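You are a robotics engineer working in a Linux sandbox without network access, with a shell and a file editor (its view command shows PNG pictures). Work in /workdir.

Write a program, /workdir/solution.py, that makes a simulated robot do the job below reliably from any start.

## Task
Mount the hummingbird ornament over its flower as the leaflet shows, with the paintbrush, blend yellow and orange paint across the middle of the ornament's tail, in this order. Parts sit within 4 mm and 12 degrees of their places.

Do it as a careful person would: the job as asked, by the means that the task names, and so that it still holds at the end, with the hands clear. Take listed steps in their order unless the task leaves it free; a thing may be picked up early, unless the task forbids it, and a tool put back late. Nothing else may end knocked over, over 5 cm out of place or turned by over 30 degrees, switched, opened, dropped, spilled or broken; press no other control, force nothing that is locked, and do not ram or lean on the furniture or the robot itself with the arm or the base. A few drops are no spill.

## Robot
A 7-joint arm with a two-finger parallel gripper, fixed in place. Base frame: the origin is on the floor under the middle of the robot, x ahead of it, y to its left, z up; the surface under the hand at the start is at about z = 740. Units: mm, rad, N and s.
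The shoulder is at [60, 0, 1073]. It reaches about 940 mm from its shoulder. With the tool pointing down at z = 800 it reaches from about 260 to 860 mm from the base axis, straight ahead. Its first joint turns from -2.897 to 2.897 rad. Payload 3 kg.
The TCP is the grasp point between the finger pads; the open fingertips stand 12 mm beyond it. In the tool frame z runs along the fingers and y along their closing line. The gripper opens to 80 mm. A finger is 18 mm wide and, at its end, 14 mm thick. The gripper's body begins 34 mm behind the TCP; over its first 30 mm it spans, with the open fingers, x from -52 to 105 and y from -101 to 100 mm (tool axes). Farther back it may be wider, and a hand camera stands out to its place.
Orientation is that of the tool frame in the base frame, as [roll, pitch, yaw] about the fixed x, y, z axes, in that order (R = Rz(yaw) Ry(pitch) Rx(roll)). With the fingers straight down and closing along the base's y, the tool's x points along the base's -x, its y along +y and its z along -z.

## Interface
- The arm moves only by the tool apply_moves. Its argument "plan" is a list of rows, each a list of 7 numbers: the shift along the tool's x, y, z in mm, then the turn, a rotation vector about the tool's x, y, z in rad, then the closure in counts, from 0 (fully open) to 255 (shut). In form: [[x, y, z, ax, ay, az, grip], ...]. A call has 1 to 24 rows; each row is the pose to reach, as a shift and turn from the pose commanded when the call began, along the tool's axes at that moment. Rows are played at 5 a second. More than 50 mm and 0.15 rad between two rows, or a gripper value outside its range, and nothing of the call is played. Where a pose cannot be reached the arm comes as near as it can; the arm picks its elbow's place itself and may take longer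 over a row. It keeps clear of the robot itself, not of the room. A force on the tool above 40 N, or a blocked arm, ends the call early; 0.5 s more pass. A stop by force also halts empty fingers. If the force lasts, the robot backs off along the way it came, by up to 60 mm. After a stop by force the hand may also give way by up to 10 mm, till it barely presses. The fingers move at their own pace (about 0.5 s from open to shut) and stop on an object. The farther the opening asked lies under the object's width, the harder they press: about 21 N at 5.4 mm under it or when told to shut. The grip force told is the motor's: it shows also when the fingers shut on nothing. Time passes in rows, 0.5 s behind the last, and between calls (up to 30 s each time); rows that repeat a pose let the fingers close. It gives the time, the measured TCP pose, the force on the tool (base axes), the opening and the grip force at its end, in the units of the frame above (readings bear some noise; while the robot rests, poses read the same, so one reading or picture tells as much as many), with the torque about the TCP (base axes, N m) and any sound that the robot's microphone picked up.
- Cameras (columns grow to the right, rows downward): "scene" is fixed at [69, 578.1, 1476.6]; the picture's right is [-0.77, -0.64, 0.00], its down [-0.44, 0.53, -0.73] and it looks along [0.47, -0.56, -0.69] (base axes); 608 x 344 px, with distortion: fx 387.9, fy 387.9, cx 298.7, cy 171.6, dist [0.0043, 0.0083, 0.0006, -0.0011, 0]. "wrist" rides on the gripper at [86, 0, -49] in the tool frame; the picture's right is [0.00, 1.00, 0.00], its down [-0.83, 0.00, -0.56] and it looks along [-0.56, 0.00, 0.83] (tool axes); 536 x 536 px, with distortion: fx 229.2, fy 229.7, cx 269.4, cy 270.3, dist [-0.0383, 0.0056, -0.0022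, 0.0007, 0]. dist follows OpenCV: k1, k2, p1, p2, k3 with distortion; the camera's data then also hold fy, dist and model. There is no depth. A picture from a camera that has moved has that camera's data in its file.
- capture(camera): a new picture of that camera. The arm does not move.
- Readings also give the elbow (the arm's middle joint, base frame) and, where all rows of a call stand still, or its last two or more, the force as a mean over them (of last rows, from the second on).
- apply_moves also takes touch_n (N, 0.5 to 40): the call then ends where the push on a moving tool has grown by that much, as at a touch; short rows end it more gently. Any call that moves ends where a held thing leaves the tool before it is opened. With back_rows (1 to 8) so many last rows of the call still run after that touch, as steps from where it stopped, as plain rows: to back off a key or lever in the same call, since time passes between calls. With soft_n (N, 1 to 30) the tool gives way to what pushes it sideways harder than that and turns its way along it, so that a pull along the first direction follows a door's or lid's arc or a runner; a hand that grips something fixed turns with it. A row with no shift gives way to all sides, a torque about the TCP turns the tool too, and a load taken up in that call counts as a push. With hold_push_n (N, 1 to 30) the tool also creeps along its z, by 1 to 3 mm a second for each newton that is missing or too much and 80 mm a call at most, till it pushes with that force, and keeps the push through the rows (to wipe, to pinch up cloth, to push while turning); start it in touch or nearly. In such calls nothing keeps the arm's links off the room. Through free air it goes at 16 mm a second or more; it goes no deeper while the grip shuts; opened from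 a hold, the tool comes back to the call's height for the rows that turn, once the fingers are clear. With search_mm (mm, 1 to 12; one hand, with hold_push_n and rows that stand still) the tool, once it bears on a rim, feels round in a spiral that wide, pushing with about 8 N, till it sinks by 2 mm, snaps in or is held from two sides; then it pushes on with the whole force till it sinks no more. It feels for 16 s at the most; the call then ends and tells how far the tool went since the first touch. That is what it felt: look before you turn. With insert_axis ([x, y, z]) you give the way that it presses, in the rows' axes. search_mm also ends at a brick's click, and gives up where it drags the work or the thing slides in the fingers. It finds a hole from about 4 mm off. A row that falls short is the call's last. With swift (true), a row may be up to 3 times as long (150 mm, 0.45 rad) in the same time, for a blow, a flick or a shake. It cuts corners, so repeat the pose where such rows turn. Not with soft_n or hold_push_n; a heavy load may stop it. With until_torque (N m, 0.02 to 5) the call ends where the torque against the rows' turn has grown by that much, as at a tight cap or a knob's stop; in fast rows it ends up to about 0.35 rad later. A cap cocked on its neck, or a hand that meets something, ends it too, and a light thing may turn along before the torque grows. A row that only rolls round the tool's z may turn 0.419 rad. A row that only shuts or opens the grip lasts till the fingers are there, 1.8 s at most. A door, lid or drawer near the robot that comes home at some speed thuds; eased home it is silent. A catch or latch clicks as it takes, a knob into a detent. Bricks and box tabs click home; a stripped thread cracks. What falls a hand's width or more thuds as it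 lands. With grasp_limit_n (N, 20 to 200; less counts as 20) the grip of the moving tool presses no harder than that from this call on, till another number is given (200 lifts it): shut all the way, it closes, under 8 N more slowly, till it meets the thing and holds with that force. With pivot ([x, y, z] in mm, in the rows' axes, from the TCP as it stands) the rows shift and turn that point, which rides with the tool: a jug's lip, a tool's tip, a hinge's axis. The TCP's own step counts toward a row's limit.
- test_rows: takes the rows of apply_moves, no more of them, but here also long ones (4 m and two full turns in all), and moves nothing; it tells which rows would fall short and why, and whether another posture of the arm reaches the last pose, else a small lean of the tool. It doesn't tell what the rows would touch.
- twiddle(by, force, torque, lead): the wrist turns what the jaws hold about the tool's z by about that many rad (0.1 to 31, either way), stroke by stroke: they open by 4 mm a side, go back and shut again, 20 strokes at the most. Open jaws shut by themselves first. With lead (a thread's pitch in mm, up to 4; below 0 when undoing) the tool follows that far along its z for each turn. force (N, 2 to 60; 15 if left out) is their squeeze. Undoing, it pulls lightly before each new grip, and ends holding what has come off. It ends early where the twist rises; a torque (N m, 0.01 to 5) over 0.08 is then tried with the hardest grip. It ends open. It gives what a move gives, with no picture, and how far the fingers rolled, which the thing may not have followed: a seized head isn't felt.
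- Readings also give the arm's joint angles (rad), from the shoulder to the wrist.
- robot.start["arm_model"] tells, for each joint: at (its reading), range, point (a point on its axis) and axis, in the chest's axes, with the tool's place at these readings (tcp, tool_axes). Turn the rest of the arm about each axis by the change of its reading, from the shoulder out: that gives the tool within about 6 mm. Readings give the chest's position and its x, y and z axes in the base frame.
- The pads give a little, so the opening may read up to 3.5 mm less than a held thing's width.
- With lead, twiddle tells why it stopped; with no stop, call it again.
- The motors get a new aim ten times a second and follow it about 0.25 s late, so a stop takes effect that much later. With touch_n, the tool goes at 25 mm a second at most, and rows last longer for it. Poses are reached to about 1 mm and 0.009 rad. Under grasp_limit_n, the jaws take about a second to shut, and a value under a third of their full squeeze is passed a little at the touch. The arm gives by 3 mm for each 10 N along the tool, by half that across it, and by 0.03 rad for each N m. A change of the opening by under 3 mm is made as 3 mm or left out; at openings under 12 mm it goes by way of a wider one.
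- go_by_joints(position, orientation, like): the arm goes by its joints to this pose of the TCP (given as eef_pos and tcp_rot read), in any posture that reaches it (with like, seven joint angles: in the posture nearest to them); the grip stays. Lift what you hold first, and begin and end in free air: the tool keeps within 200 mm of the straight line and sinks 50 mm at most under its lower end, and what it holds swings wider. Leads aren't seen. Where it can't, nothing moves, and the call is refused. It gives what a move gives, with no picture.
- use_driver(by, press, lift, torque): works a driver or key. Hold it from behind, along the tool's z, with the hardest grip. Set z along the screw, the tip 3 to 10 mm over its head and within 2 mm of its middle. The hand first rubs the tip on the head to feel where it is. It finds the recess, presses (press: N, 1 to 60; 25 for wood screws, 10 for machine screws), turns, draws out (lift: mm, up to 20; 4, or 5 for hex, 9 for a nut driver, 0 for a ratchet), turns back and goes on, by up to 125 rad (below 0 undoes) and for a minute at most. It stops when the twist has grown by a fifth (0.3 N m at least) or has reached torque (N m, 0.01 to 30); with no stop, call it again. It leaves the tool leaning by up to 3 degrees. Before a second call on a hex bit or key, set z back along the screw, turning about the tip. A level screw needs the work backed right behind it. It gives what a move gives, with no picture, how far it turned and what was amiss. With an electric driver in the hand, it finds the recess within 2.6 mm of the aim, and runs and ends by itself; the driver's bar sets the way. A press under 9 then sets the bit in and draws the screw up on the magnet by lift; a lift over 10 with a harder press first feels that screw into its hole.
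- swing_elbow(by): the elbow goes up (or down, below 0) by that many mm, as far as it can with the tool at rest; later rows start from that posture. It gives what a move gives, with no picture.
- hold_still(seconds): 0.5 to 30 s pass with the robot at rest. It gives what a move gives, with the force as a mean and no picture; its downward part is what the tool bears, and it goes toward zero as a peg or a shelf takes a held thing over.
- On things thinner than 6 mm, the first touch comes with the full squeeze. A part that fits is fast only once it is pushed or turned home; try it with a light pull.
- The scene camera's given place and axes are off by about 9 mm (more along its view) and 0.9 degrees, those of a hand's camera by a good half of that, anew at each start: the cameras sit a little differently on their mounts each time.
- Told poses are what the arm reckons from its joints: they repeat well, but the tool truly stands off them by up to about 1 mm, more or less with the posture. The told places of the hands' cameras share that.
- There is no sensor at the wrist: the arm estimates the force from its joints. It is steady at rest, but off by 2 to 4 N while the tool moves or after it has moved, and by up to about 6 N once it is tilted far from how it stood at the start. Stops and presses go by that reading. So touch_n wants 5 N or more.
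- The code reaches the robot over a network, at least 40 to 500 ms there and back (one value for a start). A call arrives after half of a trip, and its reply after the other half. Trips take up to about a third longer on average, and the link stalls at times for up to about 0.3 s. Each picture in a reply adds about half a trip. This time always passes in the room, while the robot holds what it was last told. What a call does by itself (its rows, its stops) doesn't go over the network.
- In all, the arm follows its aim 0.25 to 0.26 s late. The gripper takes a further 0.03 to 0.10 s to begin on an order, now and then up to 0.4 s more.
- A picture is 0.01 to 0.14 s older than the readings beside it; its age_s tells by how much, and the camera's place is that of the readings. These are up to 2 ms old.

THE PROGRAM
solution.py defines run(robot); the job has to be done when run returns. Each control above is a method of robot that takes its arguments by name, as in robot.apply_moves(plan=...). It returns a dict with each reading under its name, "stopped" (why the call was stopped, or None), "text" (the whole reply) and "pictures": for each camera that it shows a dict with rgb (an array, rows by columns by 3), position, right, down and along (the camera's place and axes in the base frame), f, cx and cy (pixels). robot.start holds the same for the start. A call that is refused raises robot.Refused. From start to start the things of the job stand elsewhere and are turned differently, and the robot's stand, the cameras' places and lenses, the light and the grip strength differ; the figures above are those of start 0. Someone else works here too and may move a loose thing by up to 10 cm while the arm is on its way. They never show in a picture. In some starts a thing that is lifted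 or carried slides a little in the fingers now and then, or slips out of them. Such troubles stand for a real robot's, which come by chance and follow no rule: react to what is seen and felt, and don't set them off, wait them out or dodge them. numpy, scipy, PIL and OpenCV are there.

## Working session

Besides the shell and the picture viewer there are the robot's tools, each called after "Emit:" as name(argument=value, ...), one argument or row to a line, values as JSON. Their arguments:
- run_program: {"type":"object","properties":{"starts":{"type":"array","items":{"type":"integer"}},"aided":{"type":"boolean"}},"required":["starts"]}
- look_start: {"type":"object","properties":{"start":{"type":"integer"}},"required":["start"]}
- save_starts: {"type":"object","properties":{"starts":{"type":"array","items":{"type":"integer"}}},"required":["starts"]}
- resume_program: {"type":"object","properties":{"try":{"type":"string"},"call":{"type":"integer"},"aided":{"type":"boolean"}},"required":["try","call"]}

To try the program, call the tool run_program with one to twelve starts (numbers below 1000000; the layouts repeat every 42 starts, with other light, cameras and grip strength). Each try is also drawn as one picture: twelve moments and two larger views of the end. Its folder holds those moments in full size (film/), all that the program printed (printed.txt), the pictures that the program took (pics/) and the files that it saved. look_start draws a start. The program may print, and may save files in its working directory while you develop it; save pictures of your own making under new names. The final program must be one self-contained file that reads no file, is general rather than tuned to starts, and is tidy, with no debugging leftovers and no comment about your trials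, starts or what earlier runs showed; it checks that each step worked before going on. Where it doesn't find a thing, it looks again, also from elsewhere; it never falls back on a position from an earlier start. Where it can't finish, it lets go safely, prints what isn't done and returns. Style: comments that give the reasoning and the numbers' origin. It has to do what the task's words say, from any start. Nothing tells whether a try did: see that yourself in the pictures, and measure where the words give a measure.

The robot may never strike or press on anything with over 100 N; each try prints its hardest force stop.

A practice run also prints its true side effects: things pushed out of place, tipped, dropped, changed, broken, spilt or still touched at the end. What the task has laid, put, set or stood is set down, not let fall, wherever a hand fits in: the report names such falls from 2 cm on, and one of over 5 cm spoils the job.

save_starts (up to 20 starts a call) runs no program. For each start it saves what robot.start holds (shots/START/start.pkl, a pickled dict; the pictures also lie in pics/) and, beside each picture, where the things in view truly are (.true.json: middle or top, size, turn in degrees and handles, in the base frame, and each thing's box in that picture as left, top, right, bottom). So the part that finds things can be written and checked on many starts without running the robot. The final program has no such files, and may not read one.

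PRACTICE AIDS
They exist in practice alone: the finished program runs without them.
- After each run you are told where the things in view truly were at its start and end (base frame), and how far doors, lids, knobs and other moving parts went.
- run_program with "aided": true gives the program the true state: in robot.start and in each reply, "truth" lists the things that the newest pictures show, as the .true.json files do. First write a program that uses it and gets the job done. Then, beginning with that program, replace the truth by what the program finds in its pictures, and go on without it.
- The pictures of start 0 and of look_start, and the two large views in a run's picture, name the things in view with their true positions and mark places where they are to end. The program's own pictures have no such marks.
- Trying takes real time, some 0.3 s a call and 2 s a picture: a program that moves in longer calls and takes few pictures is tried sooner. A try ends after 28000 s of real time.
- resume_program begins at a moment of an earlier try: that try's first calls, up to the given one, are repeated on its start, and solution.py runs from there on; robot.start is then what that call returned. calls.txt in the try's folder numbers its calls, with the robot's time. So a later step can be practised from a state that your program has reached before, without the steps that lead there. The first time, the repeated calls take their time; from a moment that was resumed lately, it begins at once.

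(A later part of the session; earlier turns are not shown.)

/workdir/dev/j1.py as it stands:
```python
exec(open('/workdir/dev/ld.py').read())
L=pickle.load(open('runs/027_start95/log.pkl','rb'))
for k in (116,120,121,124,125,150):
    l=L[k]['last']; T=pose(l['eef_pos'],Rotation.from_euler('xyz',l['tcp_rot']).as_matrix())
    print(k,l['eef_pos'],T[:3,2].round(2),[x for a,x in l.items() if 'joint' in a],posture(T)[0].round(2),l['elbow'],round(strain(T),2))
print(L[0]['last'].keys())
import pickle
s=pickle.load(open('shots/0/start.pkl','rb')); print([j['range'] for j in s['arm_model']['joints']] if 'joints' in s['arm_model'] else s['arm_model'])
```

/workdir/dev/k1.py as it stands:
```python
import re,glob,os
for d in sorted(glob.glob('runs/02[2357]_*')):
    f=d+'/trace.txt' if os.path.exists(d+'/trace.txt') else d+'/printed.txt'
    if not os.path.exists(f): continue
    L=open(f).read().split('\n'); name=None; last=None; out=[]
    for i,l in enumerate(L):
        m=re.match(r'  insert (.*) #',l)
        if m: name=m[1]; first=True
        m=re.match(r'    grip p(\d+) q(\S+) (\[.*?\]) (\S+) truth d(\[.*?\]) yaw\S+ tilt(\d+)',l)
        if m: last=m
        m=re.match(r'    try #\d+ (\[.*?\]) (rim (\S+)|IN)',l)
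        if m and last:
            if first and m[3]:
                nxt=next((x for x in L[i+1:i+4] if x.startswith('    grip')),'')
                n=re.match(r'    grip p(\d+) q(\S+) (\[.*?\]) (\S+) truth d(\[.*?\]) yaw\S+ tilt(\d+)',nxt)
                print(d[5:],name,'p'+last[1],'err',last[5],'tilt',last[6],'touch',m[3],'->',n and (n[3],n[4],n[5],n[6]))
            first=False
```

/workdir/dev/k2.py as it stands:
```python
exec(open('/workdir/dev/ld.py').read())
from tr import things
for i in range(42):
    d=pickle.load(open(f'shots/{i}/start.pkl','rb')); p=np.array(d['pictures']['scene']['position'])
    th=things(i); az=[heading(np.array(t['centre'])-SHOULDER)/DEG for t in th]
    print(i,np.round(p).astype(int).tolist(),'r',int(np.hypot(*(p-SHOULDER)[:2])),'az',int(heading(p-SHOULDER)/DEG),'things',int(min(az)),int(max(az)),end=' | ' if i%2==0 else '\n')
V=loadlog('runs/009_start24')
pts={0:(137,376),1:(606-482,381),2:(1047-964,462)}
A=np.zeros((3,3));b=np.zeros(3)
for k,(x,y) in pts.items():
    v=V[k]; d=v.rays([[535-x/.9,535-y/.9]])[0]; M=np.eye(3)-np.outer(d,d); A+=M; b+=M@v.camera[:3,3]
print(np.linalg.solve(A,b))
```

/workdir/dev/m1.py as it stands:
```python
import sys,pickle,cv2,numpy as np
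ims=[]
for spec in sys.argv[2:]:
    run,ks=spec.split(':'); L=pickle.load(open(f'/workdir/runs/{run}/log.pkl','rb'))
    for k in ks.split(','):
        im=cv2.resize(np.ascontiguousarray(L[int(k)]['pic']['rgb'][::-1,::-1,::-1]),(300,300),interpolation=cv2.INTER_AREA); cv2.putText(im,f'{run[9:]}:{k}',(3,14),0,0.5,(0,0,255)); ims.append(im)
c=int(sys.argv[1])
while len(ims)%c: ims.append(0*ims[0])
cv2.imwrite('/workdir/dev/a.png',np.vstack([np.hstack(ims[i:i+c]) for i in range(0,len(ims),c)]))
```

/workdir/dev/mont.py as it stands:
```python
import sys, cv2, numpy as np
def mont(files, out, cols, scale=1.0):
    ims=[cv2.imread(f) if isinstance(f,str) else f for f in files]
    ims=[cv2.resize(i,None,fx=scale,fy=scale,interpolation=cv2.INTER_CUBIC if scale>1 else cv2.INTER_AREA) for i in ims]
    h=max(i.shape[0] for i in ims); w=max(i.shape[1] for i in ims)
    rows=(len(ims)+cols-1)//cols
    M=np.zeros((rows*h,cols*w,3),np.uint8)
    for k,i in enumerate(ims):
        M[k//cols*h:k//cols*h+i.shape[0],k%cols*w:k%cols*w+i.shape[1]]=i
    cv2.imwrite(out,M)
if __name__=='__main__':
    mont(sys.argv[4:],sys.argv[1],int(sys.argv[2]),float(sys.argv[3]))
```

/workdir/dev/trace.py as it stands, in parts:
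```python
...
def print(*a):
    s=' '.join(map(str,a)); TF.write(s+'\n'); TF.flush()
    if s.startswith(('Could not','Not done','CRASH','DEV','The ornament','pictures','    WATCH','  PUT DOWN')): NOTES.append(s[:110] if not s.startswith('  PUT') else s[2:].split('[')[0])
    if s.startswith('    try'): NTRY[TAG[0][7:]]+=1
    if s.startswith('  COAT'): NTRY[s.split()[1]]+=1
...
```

Emit:
run_program(
  starts=[95,49,420,423,425,426,428,430],
  aided=true,
)

```text
start 95: the program ran to its end; ended at 608 s after 270 calls; force stops 0; side effects: none; picture: runs/032_start95/film.png
truly, at the start (base frame, mm): slate plinth middle [366.0, 609.0, 750.0], turned -109.0 degrees; oak post middle [205.0, 690.0, 789.0], turned 0.0 degrees; flower stem middle [255.0, 690.0, 778.0], turned 0.0 degrees; clay leaf middle [157.0, 508.0, 746.0], turned -163.0 degrees; clay leaf middle [35.0, 820.0, 746.0], turned -68.0 degrees; clay flower middle [491.0, 467.0, 755.0], turned -93.0 degrees; hummingbird ornament middle [41.0, 569.0, 758.0], turned 69.0 degrees; paintbrush middle [547.0, 618.0, 753.0], turned -2.0 degrees
truly, at the end (base frame, mm): slate plinth middle [366.0, 609.0, 750.0], turned -109.0 degrees; oak post middle [382.0, 640.0, 789.0], turned 161.0 degrees; clay leaf middle [342.0, 562.0, 766.0], turned -108.0 degrees; clay leaf middle [328.0, 589.0, 778.0], turned 161.0 degrees; clay flower middle [348.0, 583.0, 815.0], turned -109.0 degrees; hummingbird ornament middle [381.0, 632.0, 849.0], turned -108.0 degrees; paintbrush middle [547.0, 618.0, 753.0], turned -1.0 degrees; drying block middle [180.0, 688.0, 749.0], turned -1.0 degrees; paint dish middle [541.0, 640.0, 745.0], turned 107.0 degrees; leaflet middle [395.0, 880.0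, 873.0], turned -11.0 degrees
PUT DOWN brush #250  | The ornament is mounted and its tail painted. | pictures 94 real 1529 robot 608.2 {'post': 1, 'stem': 1, 'lower leaf': 1, 'upper leaf': 1, 'flower': 1, 'bird': 1, 'yellow': 1, 'orange': 2} FINAL flow 0.8 t0 orna 0.5 t0 l2 2.1 t5

start 49: the program ran to its end; ended at 783 s after 332 calls; force stops 0; side effects: none; picture: runs/032_start49/film.png
truly, at the start (base frame, mm): slate plinth middle [657.0, 83.0, 750.0], turned 82.0 degrees; oak post middle [738.0, 325.0, 789.0], turned -76.0 degrees; flower stem middle [750.0, 276.0, 778.0], turned -76.0 degrees; clay leaf middle [454.0, 453.0, 746.0], turned -43.0 degrees; clay leaf middle [628.0, 268.0, 746.0], turned 128.0 degrees; clay flower middle [431.0, 160.0, 755.0], turned -85.0 degrees; hummingbird ornament middle [711.0, 456.0, 773.0], turned 29.0 degrees; paintbrush middle [522.0, 67.0, 745.0], turned 76.0 degrees
truly, at the end (base frame, mm): slate plinth middle [657.0, 83.0, 750.0], turned 82.0 degrees; oak post middle [647.0, 49.0, 789.0], turned -8.0 degrees; clay leaf middle [690.0, 109.0, 778.0], turned -8.0 degrees; clay leaf middle [672.0, 133.0, 766.0], turned 83.0 degrees; clay flower middle [669.0, 112.0, 815.0], turned -97.0 degrees; hummingbird ornament middle [646.0, 57.0, 849.0], turned 82.0 degrees; paintbrush middle [514.0, 68.0, 745.0], turned 76.0 degrees; paint dish middle [645.0, -99.0, 745.0], turned -9.0 degrees; leaflet middle [879.0, 0.0, 873.0], turned -79.0 degrees; drying block middle [732.0, 349.0, 749.0], turned -76.0 degrees; brush rest middle [620.0, -230.0, 750.0], turned 0.0 degrees
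    WATCH moved post 20 |     WATCH moved stem 157 | Could not mount the bird: the bird is not where it was. | Could not paint the tail yellow: the hand cannot get at the brush. | PUT DOWN brush #232  | PUT DOWN brush #287  | Could not put the brush back: the brush cannot be put back as it is held. | PUT DOWN brush #306  | The ornament is mounted and its tail painted. | pictures 121 real 1718 robot 782.9 {'post': 1, 'stem': 2, 'lower leaf': 1, 'upper leaf': 1, 'flower': 1, 'bird': 2, 'yellow': 1, 'orange': 1} FINAL flow 0.6 t0 orna 0.4 t0 l2 2.0 t5

start 420: the program ran to its end; ended at 766 s after 335 calls; force stops 0; side effects: none; picture: runs/032_start420/film.png
truly, at the start (base frame, mm): slate plinth middle [620.0, 14.0, 750.0], turned -92.0 degrees; oak post middle [649.0, 235.0, 789.0], turned -70.0 degrees; flower stem middle [666.0, 188.0, 778.0], turned -70.0 degrees; clay leaf middle [510.0, 130.0, 746.0], turned 104.0 degrees; clay leaf middle [369.0, 218.0, 746.0], turned -167.0 degrees; clay flower middle [505.0, 429.0, 755.0], turned 115.0 degrees; hummingbird ornament middle [388.0, 13.0, 758.0], turned 173.0 degrees; paintbrush middle [610.0, -210.0, 753.0], turned -146.0 degrees; brush rest middle [570.0, -280.0, 750.0], turned 0.0 degrees; paint dish middle [588.0, -168.0, 745.0], turned 4.0 degrees
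truly, at the end (base frame, mm): slate plinth middle [620.0, 14.0, 750.0], turned -92.0 degrees; oak post middle [626.0, 50.0, 789.0], turned -92.0 degrees; clay leaf middle [610.0, -38.0, 766.0], turned -92.0 degrees; clay leaf middle [589.0, -16.0, 778.0], turned 178.0 degrees; clay flower middle [611.0, -17.0, 815.0], turned 178.0 degrees; hummingbird ornament middle [628.0, 44.0, 849.0], turned -92.0 degrees; paintbrush middle [609.0, -210.0, 753.0], turned -146.0 degrees; paint dish middle [589.0, -165.0, 745.0], turned 3.0 degrees; leaflet middle [848.0, 136.0, 873.0], turned -93.0 degrees; drying block middle [640.0, 258.0, 749.0], turned -70.0 degrees; brush rest middle [570.0, -280.0, 750.0], turned 0.0 degrees
Could not mount the stem: the arm was stopped on its way. | PUT DOWN brush #310  | The ornament is mounted and its tail painted. | pictures 118 real 1752 robot 765.8 {'post': 1, 'stem': 1, 'lower leaf': 1, 'upper leaf': 1, 'flower': 2, 'bird': 12, 'yellow': 1, 'orange': 1} FINAL flow 0.3 t0 orna 3.3 t2 l2 2.4 t5

start 423: the program ran to its end; ended at 647 s after 294 calls; force stops 0; side effects: none; picture: runs/032_start423/film.png
truly, at the start (base frame, mm): slate plinth middle [601.0, 53.0, 750.0], turned 98.0 degrees; oak post middle [640.0, 245.0, 789.0], turned -90.0 degrees; flower stem middle [640.0, 195.0, 778.0], turned -90.0 degrees; clay leaf middle [711.0, 202.0, 746.0], turned 91.0 degrees; clay leaf middle [506.0, 54.0, 746.0], turned -91.0 degrees; clay flower middle [355.0, 278.0, 755.0], turned 169.0 degrees; hummingbird ornament middle [531.0, 230.0, 758.0], turned -5.0 degrees; paintbrush middle [599.0, -223.0, 745.0], turned -1.0 degrees
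truly, at the end (base frame, mm): slate plinth middle [601.0, 53.0, 750.0], turned 98.0 degrees; oak post middle [601.0, 19.0, 789.0], turned -172.0 degrees; clay leaf middle [626.0, 88.0, 778.0], turned 7.0 degrees; clay leaf middle [602.0, 106.0, 766.0], turned 97.0 degrees; clay flower middle [605.0, 85.0, 815.0], turned -172.0 degrees; hummingbird ornament middle [598.0, 26.0, 849.0], turned 98.0 degrees; paintbrush middle [599.0, -223.0, 745.0], turned 0.0 degrees; paint dish middle [596.0, -117.0, 745.0], turned -5.0 degrees; leaflet middle [856.0, 15.0, 873.0], turned -86.0 degrees; drying block middle [640.0, 270.0, 749.0], turned -90.0 degrees; brush rest middle [570.0, -280.0, 750.0], turned 0.0 degrees
PUT DOWN lower leaf #96  | PUT DOWN brush #271  | The ornament is mounted and its tail painted. | pictures 105 real 1553 robot 646.6 {'post': 2, 'stem': 1, 'lower leaf': 1, 'upper leaf': 1, 'flower': 1, 'bird': 1, 'yellow': 1, 'orange': 2} FINAL flow 0.4 t0 orna 0.7 t0 l2 2.2 t5

start 425: the program ran to its end; ended at 642 s after 314 calls; force stops 0; side effects: none; picture: runs/032_start425/film.png
truly, at the start (base frame, mm): slate plinth middle [597.0, 56.0, 750.0], turned -97.0 degrees; oak post middle [640.0, 245.0, 789.0], turned -90.0 degrees; flower stem middle [640.0, 195.0, 778.0], turned -90.0 degrees; clay leaf middle [421.0, 189.0, 746.0], turned 45.0 degrees; clay leaf middle [504.0, 191.0, 746.0], turned 6.0 degrees; clay flower middle [471.0, -39.0, 755.0], turned 169.0 degrees; hummingbird ornament middle [662.0, 478.0, 758.0], turned 60.0 degrees; paintbrush middle [519.0, -195.0, 754.0], turned -155.0 degrees; paint dish middle [470.0, -161.0, 745.0], turned 14.0 degrees; brush rest middle [570.0, -280.0, 750.0],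 turned 0.0 degrees
truly, at the end (base frame, mm): slate plinth middle [598.0, 56.0, 750.0], turned -97.0 degrees; oak post middle [607.0, 90.0, 789.0], turned -97.0 degrees; clay leaf middle [565.0, 29.0, 778.0], turned 173.0 degrees; clay leaf middle [583.0, 6.0, 766.0], turned -98.0 degrees; clay flower middle [586.0, 26.0, 815.0], turned 173.0 degrees; hummingbird ornament middle [608.0, 82.0, 849.0], turned -97.0 degrees; paintbrush middle [524.0, -205.0, 745.0], turned -151.0 degrees; leaflet middle [784.0, 108.0, 873.0], turned -90.0 degrees; paint dish middle [465.0, -157.0, 745.0], turned 15.0 degrees; drying block middle [640.0, 270.0, 749.0], turned -90.0 degrees; brush rest middle [570.0, -280.0, 750.0], turned 0.0 degrees
PUT DOWN brush #294  | The ornament is mounted and its tail painted. | pictures 110 real 1552 robot 641.8 {'post': 1, 'stem': 2, 'lower leaf': 1, 'upper leaf': 1, 'flower': 2, 'bird': 12, 'yellow': 1, 'orange': 1} FINAL flow 0.3 t0 orna 0.2 t0 l2 2.1 t5

start 426: the program ran to its end; ended at 925 s after 375 calls; force stops 0; side effects: none; picture: runs/032_start426/film.png
truly, at the start (base frame, mm): slate plinth middle [643.0, 43.0, 750.0], turned 26.0 degrees; oak post middle [647.0, 287.0, 789.0], turned -88.0 degrees; flower stem middle [649.0, 237.0, 778.0], turned -88.0 degrees; clay leaf middle [508.0, 388.0, 746.0], turned -56.0 degrees; clay leaf middle [479.0, 162.0, 746.0], turned 171.0 degrees; clay flower middle [504.0, 248.0, 755.0], turned -73.0 degrees; hummingbird ornament middle [735.0, 351.0, 758.0], turned -101.0 degrees; paintbrush middle [493.0, -175.0, 753.0], turned 161.0 degrees; paint dish middle [534.0, -160.0, 745.0], turned -5.0 degrees; brush rest middle [620.0, -280.0, 750.0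], turned 0.0 degrees; leaflet middle [885.0, 23.0, 873.0], turned -87.0 degrees
truly, at the end (base frame, mm): slate plinth middle [643.0, 43.0, 750.0], turned 26.0 degrees; oak post middle [610.0, 32.0, 789.0], turned -154.0 degrees; clay leaf middle [684.0, 30.0, 778.0], turned -64.0 degrees; clay leaf middle [693.0, 58.0, 766.0], turned 25.0 degrees; clay flower middle [675.0, 49.0, 815.0], turned -154.0 degrees; hummingbird ornament middle [616.0, 37.0, 849.0], turned 27.0 degrees; paintbrush middle [492.0, -175.0, 753.0], turned 161.0 degrees; paint dish middle [521.0, -151.0, 745.0], turned -5.0 degrees; leaflet middle [885.0, 23.0, 873.0], turned -87.0 degrees; drying block middle [645.0, 312.0, 749.0], turned -88.0 degrees; brush rest middle [620.0, -280.0, 750.0], turned 0.0 degrees
Could not paint the tail orange: the orange paint does not cover the tail. | Could not paint the tail orange: the orange paint was not where it had been. | PUT DOWN brush #354  | The ornament is mounted and its tail painted. | pictures 127 real 2091 robot 924.1 {'post': 2, 'stem': 1, 'lower leaf': 1, 'upper leaf': 1, 'flower': 2, 'bird': 1, 'yellow': 2, 'orange': 5} FINAL flow 0.7 t0 orna 0.6 t0 l2 2.2 t5

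start 428: the program ran to its end; ended at 803 s after 390 calls; force stops 0; side effects: none; picture: runs/032_start428/film.png
truly, at the start (base frame, mm): slate plinth middle [483.0, 12.0, 750.0], turned 160.0 degrees; oak post middle [694.0, 247.0, 789.0], turned -84.0 degrees; flower stem middle [699.0, 198.0, 778.0], turned -84.0 degrees; clay leaf middle [575.0, 157.0, 746.0], turned -51.0 degrees; clay leaf middle [625.0, -21.0, 746.0], turned -38.0 degrees; clay flower middle [571.0, 407.0, 755.0], turned -146.0 degrees; hummingbird ornament middle [443.0, 229.0, 758.0], turned 134.0 degrees; paintbrush middle [694.0, 45.0, 745.0], turned -97.0 degrees; paint dish middle [598.0, -163.0, 745.0], turned 8.0 degrees
truly, at the end (base frame, mm): slate plinth middle [536.0, 78.0, 750.0], turned 161.0 degrees; oak post middle [568.0, 62.0, 789.0], turned 161.0 degrees; clay leaf middle [490.0, 103.0, 766.0], turned 160.0 degrees; clay leaf middle [517.0, 116.0, 778.0], turned 71.0 degrees; clay flower middle [511.0, 96.0, 815.0], turned 72.0 degrees; hummingbird ornament middle [559.0, 63.0, 849.0], turned 160.0 degrees; paintbrush middle [694.0, 45.0, 745.0], turned -97.0 degrees; paint dish middle [598.0, -163.0, 745.0], turned 8.0 degrees; drying block middle [691.0, 272.0, 749.0], turned -84.0 degrees; leaflet middle [852.0, 76.0, 873.0], turned -89.0 degrees
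Could not find the things: the hand camera could not be calibrated. | Could not paint the tail yellow: the hand cannot get at the brush. | Could not paint the tail yellow: the hand cannot get at the brush. | Could not paint the tail yellow: the hand cannot get at the brush. | Could not paint the tail yellow: the hand cannot get at the brush. | Could not paint the tail yellow: the hand cannot get at the brush. | Could not paint the tail yellow: the hand cannot get at the brush. | Could not paint the tail yellow: the hand cannot get at the brush. | Could not paint the tail yellow: the hand cannot get at the brush. | Could not paint the tail yellow: the hand cannot get at the brush. | Could not paint the tail yellow: the hand cannot get at the brush. | Not done: paint the tail yellow; paint the tail orange; check the ornament | pictures 169 real 1666 robot 803.2 {'post': 1, 'stem': 3, 'lower leaf': 1, 'upper leaf': 1, 'flower': 1, 'bird': 1} FINAL flow 1.7 t1 orna 0.5 t0 l2 2.4 t5

start 430: the program ran to its end; ended at 856 s after 330 calls; force stops 0; side effects: none; picture: runs/032_start430/film.png
truly, at the start (base frame, mm): slate plinth middle [566.0, 85.0, 750.0], turned -10.0 degrees; oak post middle [647.0, 312.0, 789.0], turned -90.0 degrees; flower stem middle [647.0, 262.0, 778.0], turned -90.0 degrees; clay leaf middle [345.0, 418.0, 746.0], turned 86.0 degrees; clay leaf middle [497.0, 264.0, 746.0], turned 53.0 degrees; clay flower middle [623.0, 188.0, 755.0], turned -23.0 degrees; hummingbird ornament middle [545.0, 410.0, 758.0], turned 175.0 degrees; paintbrush middle [542.0, -71.0, 753.0], turned 48.0 degrees; drying block middle [647.0, 337.0, 749.0], turned -90.0 degrees
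truly, at the end (base frame, mm): slate plinth middle [495.0, 151.0, 750.0], turned -12.0 degrees; oak post middle [462.0, 162.0, 789.0], turned -102.0 degrees; clay leaf middle [519.0, 115.0, 778.0], turned -104.0 degrees; clay leaf middle [544.0, 131.0, 766.0], turned -14.0 degrees; clay flower middle [524.0, 133.0, 815.0], turned -12.0 degrees; hummingbird ornament middle [470.0, 163.0, 849.0], turned -11.0 degrees; paintbrush middle [542.0, -71.0, 753.0], turned 47.0 degrees; paint dish middle [513.0, -112.0, 745.0], turned 18.0 degrees; drying block middle [647.0, 337.0, 749.0], turned -90.0 degrees
Could not find the things: the hand camera could not be calibrated. | PUT DOWN brush #309  | The ornament is mounted and its tail painted. | pictures 114 real 1891 robot 855.8 {'post': 1, 'stem': 3, 'lower leaf': 1, 'upper leaf': 1, 'flower': 1, 'bird': 1, 'yellow': 2, 'orange': 2} FINAL flow 3.7 t3 orna 0.5 t0 l2 2.7 t6
```

```bash
cd /workdir && python3 dev/q3.py 032_start95,032_start49,032_start420,032_start423,032_start425,032_start426,032_start430 1 2>&1 | tail -3; cat dev/q3.py; cat dev/v3.py; cat dev/f4.py
```

```text
t426 125 hue [54, 51, 56, 54, 51, 51, 48] Y [30, 27, 36, 28, 45, 18, 38] O [96, 98, 96, 92, 114, 83, 117]
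t430 91 hue [47, 46, 44, 45, 44, 44, -36] Y [12, 12, 14, 13, 10, 12, 2] O [76, 78, 86, 83, 72, 83, 30]
t430 112 hue [56, 56, 56, 58, 55, 61, 56] Y [42, 44, 44, 44, 40, 42, 27] O [99, 100, 102, 97, 100, 89, 90]
__name__='x'
exec(open('/workdir/dev/v3.py').read())
ims=[]
for run in sys.argv[1].split(','):
    V=load2(run); ks=[int(m) for m in re.findall(r'tints p(\d+)',open(f'runs/{run}/trace.txt').read())]+[int(m) for m in re.findall(r'TAILPIC (\d+)',open(f'runs/{run}/trace.txt').read())]
    for k in ks[:int(sys.argv[2])]+ks[-1:]:
        v=V[k]; T=v.l['poses']['bird']; face=T@TAIL_FACE
        st,en=np.swapaxes(STROKES['yellow']*(0.9,0.88),0,1); P=apply(face,np.linspace(st,en,8)@[X,Y])
        r,g,b=np.moveaxis(sample(v.image,v.project(P)),-1,0); hue=(g-b)/np.maximum(r-b,10)
        a,bb,_=[sample(np.float32(c),v.project(P)) for c in chroma(v)]
        print(run[-4:],k,'hue',(100*np.percentile(hue,50,0)).round().astype(int).tolist(),'Y',(-20*np.median(bb,0)).round().astype(int).tolist(),'O',(140*np.median(a,0)).round().astype(int).tolist())
        Q=grid(np.arange(-42,-12,0.19),np.arange(-14,16,0.19),0); Q[:,2]=36.3-(Q[:,0]+25)*math.tan(18*DEG)
        im=sample(v.rgb,v.project(apply(T,Q)),cv2.INTER_CUBIC).reshape(158,158,3).copy()
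        for p in apply(TAIL_FACE,np.linspace(st,en,8)[[0,-1]].reshape(-1,2)@[X,Y]): cv2.circle(im,(int((p[1]+14)/0.19),int((p[0]+42)/0.19)),1,(0,0,255),-1)
        cv2.putText(im,f'{run[-2:]}:{k}',(2,12),0,0.45,(255,0,0)); ims.append(im)
while len(ims)%8: ims.append(0*ims[0])
cv2.imwrite('dev/a.png',np.vstack([np.hstack(ims[i:i+8]) for i in range(0,len(ims),8)])[...,::-1])
exec(open('/workdir/dev/ld.py').read())
# v3 run idx,idx,... [radius scale cols]: logged pictures with the overlay of what the program believed just after each
def load2(run):
    L=pickle.load(open('runs/'+run+'/log.pkl','rb')); V=[]
    for k,l in enumerate(L):
        n=L[min(k+1,len(L)-1)]; m=Mount(L[-1]['told']); m.error=L[-1]['error']; m.calibrated=True; m.table_colour=V[0].mount.table_colour if V else L[-1].get('colour')
        v=View(l['pic'],m,l['last']['finger_gap']); v.tag=l['tag']; v.truth=l.get('truth'); v.last=l['last']; v.l=l; v.n=n
        if not V: chroma(v)
        V.append(v)
    return V
if __name__=='__main__':
    V=load2(sys.argv[1]); ims=[]; r=int(sys.argv[3]) if len(sys.argv)>3 else 200; s=float(sys.argv[4]) if len(sys.argv)>4 else 1.2
    for k in sys.argv[2].split(','):
        raw=k.endswith('r'); k=int(k.rstrip('r')); v=V[k]
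        n=v.n if v.n['held']==v.l['held'] else v.l
        items=[(SHAPES[a],T) for a,T in n['poses'].items() if a!='leaflet' and apply(inverse(v.camera),T[:3,3])[2]>30]
        if n['held']: items=[(SHAPES[n['held']],v.tool@n['grip'])]+items
        ims.append(draw(v,[] if raw else items,c=(268,int(sys.argv[6]) if len(sys.argv)>6 else 300),r=r,s=s,txt=f'{k} {v.tag}'))
    mont(ims,'dev/a.png',int(sys.argv[5]) if len(sys.argv)>5 else 3,1)
__name__='x'
exec(open('/workdir/dev/ld.py').read())
def jobat(run,k):
    L=pickle.load(open(f'runs/{run}/log.pkl','rb')); l=L[k]
    J=Painter.__new__(Painter); sc=J.scene=Scene([69,578,1476]); sc.poses=dict(l['poses']); sc.fixtures=l['fixtures']; sc.table=ConvexHull(l['table']); J.held=None; J.brush_home=None
    J.arm=type('A',(),{})(); J.arm.mount=Mount(l['told']); sc.mounted=list(l['mounted']); J.arm.pose=tcp(l['last']); J.arm.gap=l['last']['finger_gap']
    return J
def viewsat(run,ks):
    L=pickle.load(open('runs/'+run+'/log.pkl','rb')); m=Mount(L[-1]['told']); m.error=L[-1]['error']; m.calibrated=True; m.table_colour=L[-1]['colour']; V=[]
    for k in ks:
        l=L[k]; v=View(l['pic'],m,l['last']['finger_gap']); v.l,v.truth,v.tag=l,l.get('truth'),l['tag']; V.append(v)
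    return V
def f6(T): return f"{T[:3,3].round(1).tolist()} tilt{angle_between(T[:3,2],Z)/DEG:.0f} yaw{heading(T[:3,0])/DEG:.0f}"
```

View /workdir/dev/a.png

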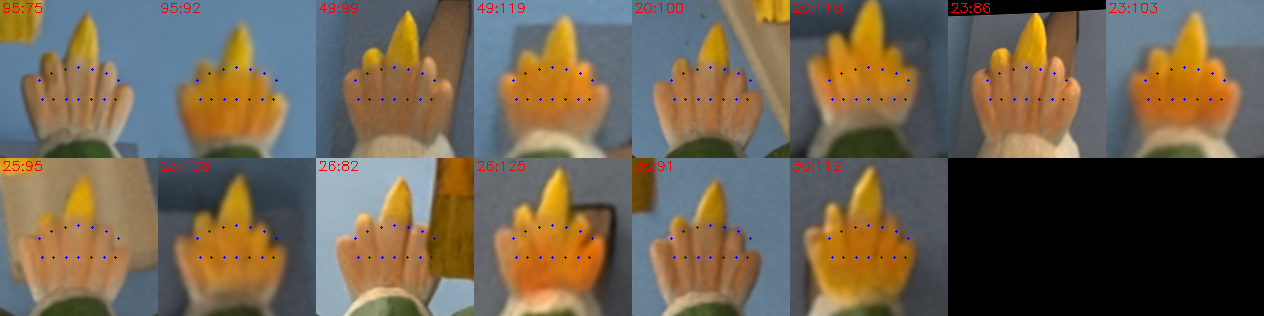

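```bash
cd /workdir && grep -n -v "^    " runs/032_start428/trace.txt | cut -c1-200 | head -60
```

```text
1:  overview p 0
2:Could not find the things: the hand camera could not be calibrated.
3:  overview p 13
4:bearings 24 cam [-3.65, -0.51, -1.75] [-0.2, -0.3, 0.5] missing []
5:found post p25 [694.0, 247.0, 789.0] tilt 0 truth d[-0.5, -0.3, -0.0] yaw-84.0 tilt0 z[744.0, 834.0]
6:  take post #55 at [0.0, 0.0, 68.0] z [0.17, 0.0, -0.98] y [0.0, -1.0, 0.0]
8:  insert post #62 [(0.0, 0)]
16:found stem p33 [699.0, 197.0, 778.0] tilt 0 truth d[-0.5, -1.1, -0.0] yaw-84.0 tilt0 z[744.0, 812.0]
17:  take stem #78 at [0.0, 0.0, 46.0] z [0.0, 0.17, -0.98] y [-1.0, 0.0, 0.0]
19:  insert stem #85 [(np.float64(0.2), 0)]
32:found lower leaf p44 [574.0, 156.0, 746.0] tilt 0 truth d[-0.7, -0.5, 0.5] yaw-51.0 tilt0 z[740.0, 753.0]
33:  take lower leaf #110 at [-1.3, 0.0, 15.4] z [0.17, 0.0, -0.98] y [0.0, 1.0, 0.0]
35:  insert lower leaf #118 [(np.float64(0.9), 12)]
46:found upper leaf p52 [624.0, -21.0, 746.0] tilt 0 truth d[-0.8, -0.0, 0.5] yaw-38.0 tilt0 z[740.0, 753.0]
47:  take upper leaf #136 at [4.7, 0.0, 16.2] z [-0.5, 0.0, -0.87] y [0.0, 1.0, 0.0]
49:  insert upper leaf #143 [(np.float64(0.2), 0)]
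60:found flower p60 [571.0, 406.0, 755.0] tilt 0 truth d[-0.2, -1.1, 0.4] yaw-146.0 tilt0 z[740.0, 770.0]
61:  take flower #159 at [0.0, 0.0, 27.0] z [-0.07, 0.16, -0.98] y [0.92, 0.38, 0.0]
63:  insert flower #166 [(0.0, 0), (0.0, 0)]
75:found bird p68 [442.0, 229.0, 759.0] tilt 51 truth d[-1.2, 0.2, 0.5] yaw134.0 tilt51 z[685.0, 830.0]
76:  take bird #183 at [4.0, -23.0, 48.5] z [0.17, 0.74, -0.65] y [0.0, 0.66, 0.75]
78:  insert bird #190 [(0.4, 0)]
90:PAINT yellow # 202
100:found dish p81 [598.0, -163.0, 744.0] tilt 0 truth d[0.2, 0.5, -0.5] yaw8.0 tilt0 z[740.0, 749.0]
101:found brush p83 [695.0, 44.0, 744.0] tilt 2 truth d[0.6, -1.0, -1.1] yaw-97.0 tilt2 z[737.0, 752.0]
102:Could not paint the tail yellow: the hand cannot get at the brush.
103:PAINT yellow # 218
113:found dish p91 [598.0, -162.0, 744.0] tilt 0 truth d[0.2, 0.7, -0.5] yaw8.0 tilt0 z[740.0, 749.0]
114:found brush p93 [694.0, 44.0, 745.0] tilt 2 truth d[0.1, -1.2, 0.0] yaw-97.0 tilt2 z[737.0, 752.0]
115:Could not paint the tail yellow: the hand cannot get at the brush.
116:PAINT yellow # 237
127:found dish p100 [598.0, -163.0, 744.0] tilt 0 truth d[-0.3, -0.4, -0.5] yaw8.0 tilt0 z[740.0, 749.0]
128:found brush p102 [694.0, 44.0, 745.0] tilt 1 truth d[0.2, -1.2, 0.1] yaw-97.0 tilt2 z[737.0, 752.0]
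129:Could not paint the tail yellow: the hand cannot get at the brush.
130:PAINT yellow # 257
140:found dish p109 [599.0, -162.0, 744.0] tilt 0 truth d[0.6, 0.5, -0.5] yaw8.0 tilt0 z[740.0, 749.0]
141:found brush p111 [694.0, 44.0, 744.0] tilt 2 truth d[-0.0, -0.8, -0.6] yaw-97.0 tilt2 z[737.0, 752.0]
142:Could not paint the tail yellow: the hand cannot get at the brush.
143:PAINT yellow # 274
153:found dish p118 [597.0, -163.0, 744.0] tilt 0 truth d[-0.5, -0.2, -0.5] yaw8.0 tilt0 z[740.0, 749.0]
154:found brush p120 [694.0, 44.0, 745.0] tilt 1 truth d[0.3, -1.4, 0.0] yaw-97.0 tilt2 z[737.0, 752.0]
155:Could not paint the tail yellow: the hand cannot get at the brush.
156:PAINT yellow # 294
166:found dish p128 [598.0, -163.0, 744.0] tilt 0 truth d[-0.0, 0.1, -0.5] yaw8.0 tilt0 z[740.0, 749.0]
167:found brush p130 [694.0, 44.0, 744.0] tilt 2 truth d[0.3, -1.4, -1.4] yaw-97.0 tilt2 z[737.0, 752.0]
168:Could not paint the tail yellow: the hand cannot get at the brush.
169:PAINT yellow # 313
179:found dish p137 [599.0, -163.0, 744.0] tilt 0 truth d[0.6, 0.4, -0.5] yaw8.0 tilt0 z[740.0, 749.0]
180:found brush p139 [694.0, 44.0, 745.0] tilt 2 truth d[0.1, -1.1, 0.3] yaw-97.0 tilt2 z[737.0, 752.0]
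181:Could not paint the tail yellow: the hand cannot get at the brush.
182:PAINT yellow # 331
192:found dish p146 [598.0, -163.0, 744.0] tilt 0 truth d[-0.3, 0.2, -0.5] yaw8.0 tilt0 z[740.0, 749.0]
193:found brush p148 [694.0, 44.0, 745.0] tilt 2 truth d[0.3, -0.9, 0.4] yaw-97.0 tilt2 z[737.0, 752.0]
194:Could not paint the tail yellow: the hand cannot get at the brush.
195:PAINT yellow # 350
205:found dish p155 [599.0, -162.0, 744.0] tilt 0 truth d[0.7, 0.6, -0.5] yaw8.0 tilt0 z[740.0, 749.0]
206:found brush p157 [694.0, 44.0, 745.0] tilt 2 truth d[0.2, -0.9, -0.0] yaw-97.0 tilt2 z[737.0, 752.0]
207:Could not paint the tail yellow: the hand cannot get at the brush.
208:PAINT yellow # 368
218:found dish p164 [598.0, -164.0, 744.0] tilt 0 truth d[-0.4, -0.5, -0.5] yaw8.0 tilt0 z[740.0, 749.0]
```

View /workdir/runs/032_start428/film.png

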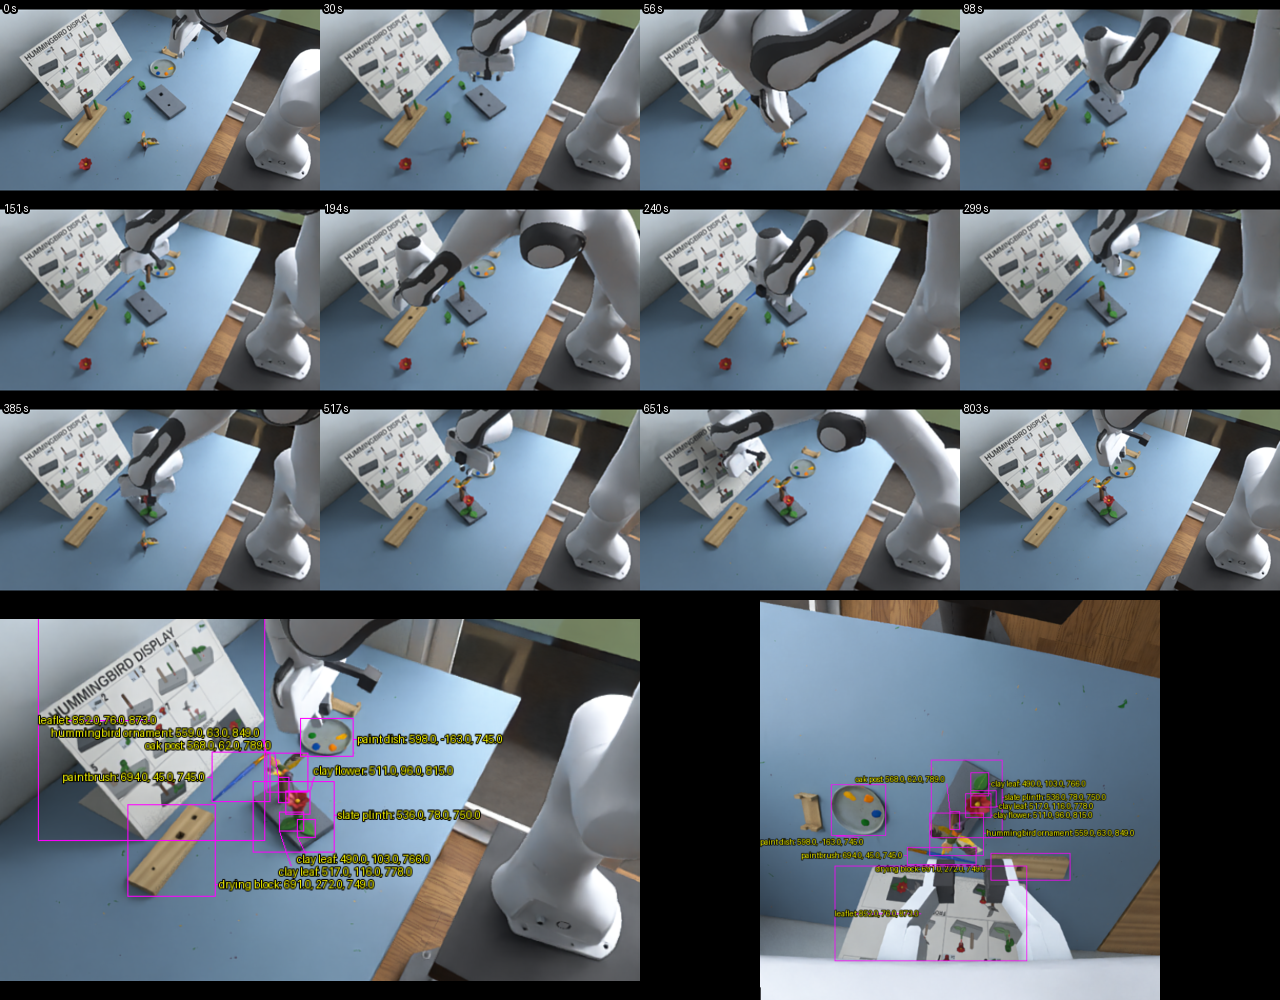

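```bash
cd /workdir && cat dev/ld.py; ls dev; python3 - <<'E'
import json,glob
print(open(sorted(glob.glob('shots/8/pics/*scene*.true.json'))[0]).read()[:1500])
E
```

```text
import sys,pickle,glob,re,time,json
sys.path.insert(0,'/workdir/dev')
from mont import mont
for f in sorted(glob.glob('/workdir/src/[1-8]*.py')): exec(compile(open(f).read(),f,'exec'))
np.set_printoptions(precision=2,suppress=True,linewidth=170)
def tcp(last): return pose(last['eef_pos'],Rotation.from_euler('xyz',last['tcp_rot']).as_matrix())
def loadlog(path):
    L=pickle.load(open(path+'/log.pkl','rb'))
    m=Mount(pose((86,0,-49),Rotation.from_euler('xyz',[-34.2,0,90],degrees=True).as_matrix()))
    V=[]
    for l in L:
        v=View(l['pic'],m,l['last']['finger_gap']); v.tag=l['tag']; v.truth=l.get('truth'); v.last=l['last']; V.append(v)
    return V
def truthof(V,name):
    for v in V:
        for t in v.truth or []:
            if t['name']==name: return t
def tpose(t): return shift(t['centre'][0],t['centre'][1],t['foot_top_z'][0])@turn(t['yaw']*DEG*Z)
def draw(v,items,c=None,r=90,s=3,txt=''):
    if c is None: c=v.project(apply(items[0][1],items[0][0].middle))
    x0,y0=int(c[0]-r),int(c[1]-r)
    im=cv2.warpAffine(np.ascontiguousarray(v.rgb[...,::-1]),np.float32([[s,0,-x0*s],[0,s,-y0*s]]),(int(2*r*s),)*2,flags=cv2.INTER_CUBIC)
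    for k,(sh,T) in enumerate(items):
        p,n=outline(v,sh,T,spacing=2.5)
        for u in v.project(apply(T,p)): cv2.circle(im,(int(round((u[0]-x0)*s*8)),int(round((u[1]-y0)*s*8))),6,[(255,0,255),(0,255,255),(255,255,0),(0,0,255)][k%4],-1,cv2.LINE_AA,3)
    im=np.ascontiguousarray(im[::-1,::-1]); cv2.putText(im,txt,(4,16),0,0.5,(0,0,255),1,cv2.LINE_AA)
    return im
def calrun(run,verbose=True):
    V=loadlog('runs/'+run); m=V[0].mount
    S=np.array([inverse(tcp(v.last))@v.told for v in V]); m.told=pose(S[:,:3,3].mean(0),Rotation.from_matrix(S[:,:3,:3]).mean().as_matrix())
    T0=tpose(truthof(V,'slate plinth'))
    P=[v for v in V if v.tag=='plinth']+[v for v in V if v.tag=='survey' and (sample(v.unhidden(),v.project(apply(T0,PLINTH.corners)))>0.9).all()]
    T,s=calibrate(P,PLINTH,T0); m.calibrated=True
    if verbose: print(run,len(P),round(s,2),m.error[:3,3],rotvec(m.error)/DEG,(inverse(T0)@T)[:3,3],rotvec(inverse(T0)@T)/DEG)
    return V
def shapefit(make,p0,groups,spread,reaches=(5,4,4,3,3,2,2,2),prior=3.0,pervw=0.3):
    """make(p)->(pieces,marks); groups: list of [views,T]"""
    p=np.array(p0,float); NP=len(p); spread=np.array(spread,float)
    def flat(p):
        pc,mk=make(p); return [np.asarray(a,float) for a in list(pc)+list(mk)],len(pc)
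    allv=[(v,g) for g,(vs,_) in enumerate(groups) for v in vs]; Ts=[T for _,T in groups]; E=np.zeros((len(allv),3))
    for reach in reaches:
        base,npc=flat(p); D=[flat(p+1e-3*e)[0] for e in np.eye(NP)]
        MS=[np.concatenate([b[:,:,None]]+[((d[k]-b)/1e-3)[:,:,None] for d in D],2) for k,b in enumerate(base)]
        n=NP+6*len(groups)+3*len(allv); H=np.zeros((n,n)); gr=np.zeros(n); R=[]
        for k,(v,g) in enumerate(allv):
            T=shift(*E[k])@Ts[g]
            rims=[rim(v.project(apply(T,m[:,:,0])),m.reshape(len(m),-1),1.5) for m in MS]
            own=np.concatenate([np.full(len(r[0]),j) for j,r in enumerate(rims)]); M=np.vstack([r[0] for r in rims]).reshape(-1,3,NP+1); N=np.vstack([r[1] for r in rims])
            px=v.project(apply(T,M[:,:,0])); o=px+1.5*N; keep=sample(v.unhidden(),px)>0.99
            for j,(_,_,(s,f)) in enumerate(rims[:npc]): keep&=(own==j)|(own>=npc)|((o@s.T-f).max(1)>0)
            M,N,px=M[keep],N[keep],px[keep]; off,ok=find_edges(v,px,N,reach); M,N,px,off=M[ok],N[ok],px[ok],off[ok]
            P=M[:,:,0]; J3=np.stack([((v.project(apply(T,P+1e-3*e))-px)*N).sum(1)/1e-3 for e in np.eye(3)],1)
            J=np.zeros((len(P),n)); J[:,:NP]=np.einsum('ni,nij->nj',J3,M[:,:,1:]); J[:,NP+6*g:NP+6*g+6]=np.c_[J3,np.cross(P,J3)]
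            o=NP+6*len(groups)+3*k; J[:,o:o+3]=J3@T[:3,:3].T
            w=1/(1+(off/(0.25*reach))**2); H+=(J.T*w)@J; gr+=(J.T*w)@off; R.append(off)
        pr=np.r_[np.full(NP,1/prior**2),np.tile(1/np.maximum(spread,1e-5)**2,len(groups)),np.full(3*len(allv),1/pervw**2*4)]
        cur=np.r_[p-p0,np.zeros(6*len(groups)),E.ravel()]
        d=np.linalg.solve(H+np.diag(pr),gr-pr*cur); p+=d[:NP]
        for g in range(len(groups)): Ts[g]=Ts[g]@twist(d[NP+6*g:])
        E+=d[NP+6*len(groups):].reshape(-1,3); R=np.concatenate(R)
    print('resid',round(np.median(abs(R)),2),round((abs(R)<1).mean(),2),'p',np.round(p,1).tolist())
    sh=Shape(*make(p)); return p,sh,Ts,[(v,shift(*E[k])@Ts[g]) for k,(v,g) in enumerate(allv)]
a.png
a1.png
b.png
b1.png
b1.py
b2.png
b2.py
b3.py
b4.py
b5.py
b5l.py
b6.py
b6l.py
birdfit.pkl
c1.py
c2.py
c3.py
cal.pkl
cal3.pkl
carve.npy
col.py
col_028_start127.pkl
col_028_start130.pkl
col_028_start133.pkl
col_028_start164.pkl
col_028_start165.pkl
col_028_start66.pkl
col_028_start75.pkl
col_028_start95.pkl
col_031_start120.pkl
col_031_start127.pkl
col_031_start164.pkl
col_031_start49.pkl
col_031_start51.pkl
col_031_start66.pkl
col_031_start69.pkl
col_031_start95.pkl
d1.py
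d2.py
d3.py
drop.py
e1.py
e2.py
e3.py
e4.py
e40.py
e41.py
e42.py
e43.py
e5.py
ed.py
f1.py
f2.py
f3.py
f4.py
f5.py
f6.py
f7.py
f9.py
g1.py
g2.py
g3.py
h1.py
h10.py
h11.py
h12.py
h13.py
h2.py
h3.py
h4.py
h5.py
h6.py
h7.py
h8.py
h9.py
j1.py
k1.py
k2.py
l1.py
ld.py
lin.py
logger.py
m1.py
m2.py
m3.py
mont.py
o0.txt
o1.txt
o_0,5.txt
o_0.8,3.5.txt
o_0.8,5.txt
o_0.8,8.txt
p1.py
p2.py
p3.py
p4.py
p5.py
p6.py
p7.py
q1.py
q2.py
q3.py
q4.py
q5.py
r1.py
r2.py
r2s.sh
r3.py
res.py
rods.pkl
rods_old.pkl
s1.py
s2.py
s3.py
s4.py
s9.py
state.py
t1.py
t2.py
t3.py
tr.py
trace.py
v0.py
v1.py
v2.py
v3.py
v4.py
v5.py
x1.py
x2.py
x3.py
xarm.py
xlib.py
{"time_s": 0.0, "things": [{"name": "slate plinth", "centre": [483.0, 12.0, 750.0], "size": [160.0, 90.0, 20.0], "yaw": 160.0, "tilt": 0, "foot_top_z": [740.0, 760.0], "box": [285, 146, 364, 206]}, {"name": "oak post", "centre": [694.0, 247.0, 789.0], "size": [14.0, 14.0, 90.0], "yaw": -84.0, "tilt": 0, "foot_top_z": [744.0, 834.0], "box": [171, 183, 187, 216]}, {"name": "flower stem", "centre": [699.0, 198.0, 778.0], "size": [8.0, 8.0, 68.0], "yaw": -84.0, "tilt": 0, "foot_top_z": [744.0, 812.0], "box": [188, 176, 198, 198]}, {"name": "clay leaf", "centre": [575.0, 157.0, 746.0], "size": [58.0, 29.0, 13.0], "yaw": -51.0, "tilt": 0, "foot_top_z": [740.0, 753.0], "box": [249, 197, 263, 218]}, {"name": "clay leaf", "centre": [625.0, -21.0, 746.0], "size": [58.0, 29.0, 13.0], "yaw": -38.0, "tilt": 0, "foot_top_z": [740.0, 753.0], "box": [268, 143, 283, 159]}, {"name": "clay flower", "centre": [571.0, 407.0, 755.0], "size": [43.0, 43.0, 30.0], "yaw": -146.0, "tilt": 0, "foot_top_z": [740.0, 770.0], "box": [169, 283, 196, 309]}, {"name": "hummingbird ornament", "centre": [443.0, 229.0, 758.0], "size": [97.0, 93.0, 66.0], "yaw": 134.0, "tilt": 51, "foot_top_z":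 [685.0, 830.0], "box": [280, 225, 322, 276]}, {"name": "paintbrush", "centre": [694.0, 45.0, 745.0], "size": [179.0, 10.0, 10.0], "yaw": -97.0, "tilt": 2, "foot_top_z": [737.0, 752.0], "box": [210, 136, 260, 181]}, {"name": "paint dish", "centre": [598.0, -163.0, 745.0], "size": [126.0, 126.0, 9.0], "yaw": 8.0, "tilt": 0, "f
```

```bash
cd /workdir && wc -l dev/l1.py dev/m1.py dev/m2.py dev/m3.py dev/k1.py dev/k2.py dev/j1.py; cat dev/l1.py | head -60; echo ------; cat dev/m3.py | head -50
```

```text
  11 dev/l1.py
   9 dev/m1.py
  30 dev/m2.py
  28 dev/m3.py
  17 dev/k1.py
  12 dev/k2.py
   8 dev/j1.py
 115 total
__name__='x'
exec(open('/workdir/dev/v3.py').read())
best=[]
for run in ['011_start0','010_start13']:
    V=load2(run); T=V[-1].l['poses']['leaflet']
    u,s=np.meshgrid(np.arange(-215,215,0.4),np.arange(265,0,-0.4)); P=apply(T,np.dstack([u,-95+0.52*s,s]))
    c=apply(T,(150,-95+0.52*80,80))
    for k,v in enumerate(V):
        if sample(v.unhidden(),v.project(c+rings((0,40),sides=6))).min()>0.9: best.append((np.linalg.norm(c-v.camera[:3,3]),run,k,v,P))
best.sort(key=lambda e:e[0]); print([(round(b[0]),b[1],b[2]) for b in best[:8]])
mont([np.ascontiguousarray(sample(b[3].rgb,b[3].project(b[4]),cv2.INTER_CUBIC)[:,500:,::-1]) for b in best[:3]],'dev/a.png',3,0.9)
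------
exec(open('/workdir/dev/m1.py').read().split('ims=[]')[0])
ims=[]
def ortho(v,T,z,r=80,s=2.2):
    g=np.arange(-r,r,1/s); P=np.stack([*np.meshgrid(g,-g),np.full((len(g),len(g)),z)],-1)
    im=np.ascontiguousarray(sample(v.image,v.project(apply(T,P)))[...,::-1].astype(np.uint8))
    for k in range(-r,r+1,20):
        for j in range(-r,r+1,20): cv2.circle(im,(int((k+r)*s),int((r-j)*s)),1,(255,0,255) if k or j else (0,0,255),-1)
    return im
for V in R:
    t=truthof(V,'paint dish'); v=[v for v in V if v.tag=='dish'][0]; T=tpose(t); ims.append(ortho(v,T,3))
    for c in ('yellow','orange','blue','green'):
        m=(colour_map(v,c)>.5).astype(np.uint8); n,l,st,ce=cv2.connectedComponentsWithStats(m); 
        P=apply(inverse(T),v.on_plane(ce,743)); k=[k for k in range(1,n) if np.hypot(*P[k,:2])<55 and st[k,4]>100]
        print(c,[(P[j,:2].round(1).tolist(),st[j,4]) for j in k],end=' ')
    print()
V=R[0]; t=truthof(V,'brush rest'); ims.append(ortho([v for v in V if v.tag=='brush'][0],tpose(t),20))
G=[[[v for v in V if v.tag in('dish','brush')][-1:]+[v for v in V if v.tag=='brush' and V is not R[1]],tpose(truthof(V,'paint dish'))] for V in R]
p,sh,Ts,L=shapefit(lambda p:([rings((0,p[0]),(p[1],p[2]))],[]),[60,9,63],G,(1,1,0,0,0,0))
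ims+=[draw(v,[(sh,T)],r=140,s=1.25) for v,T in L][:4]
def lf(p):
    w,y0,y1,h=p; return [np.array([(s*w,y,z) for s in(1,-1) for y,z in((y0,0),(y0+3,0),(y1,h),(y1+3,h-1))])],[]
G=[]
for V in R:
    t=truthof(V,'leaflet'); print(t)
    if t: G.append([[v for v in V if v.tag=='survey' and apply(inverse(v.camera),apply(tpose(t),lf([210,-96.5,38,265])[0][0]))[:,2].min()>60],tpose(t)])
p,sh,Ts,L=shapefit(lf,[210,-96.5,38,265],G,(.5,.5,0,0,0,.01),reaches=(10,8,6,4,3,2,2))
ims+=[draw(v,[(sh,T)],r=268,s=.65,c=(268,268)) for v,T in L][2::2][:4]
mont(ims,'dev/a.png',4,1)
```

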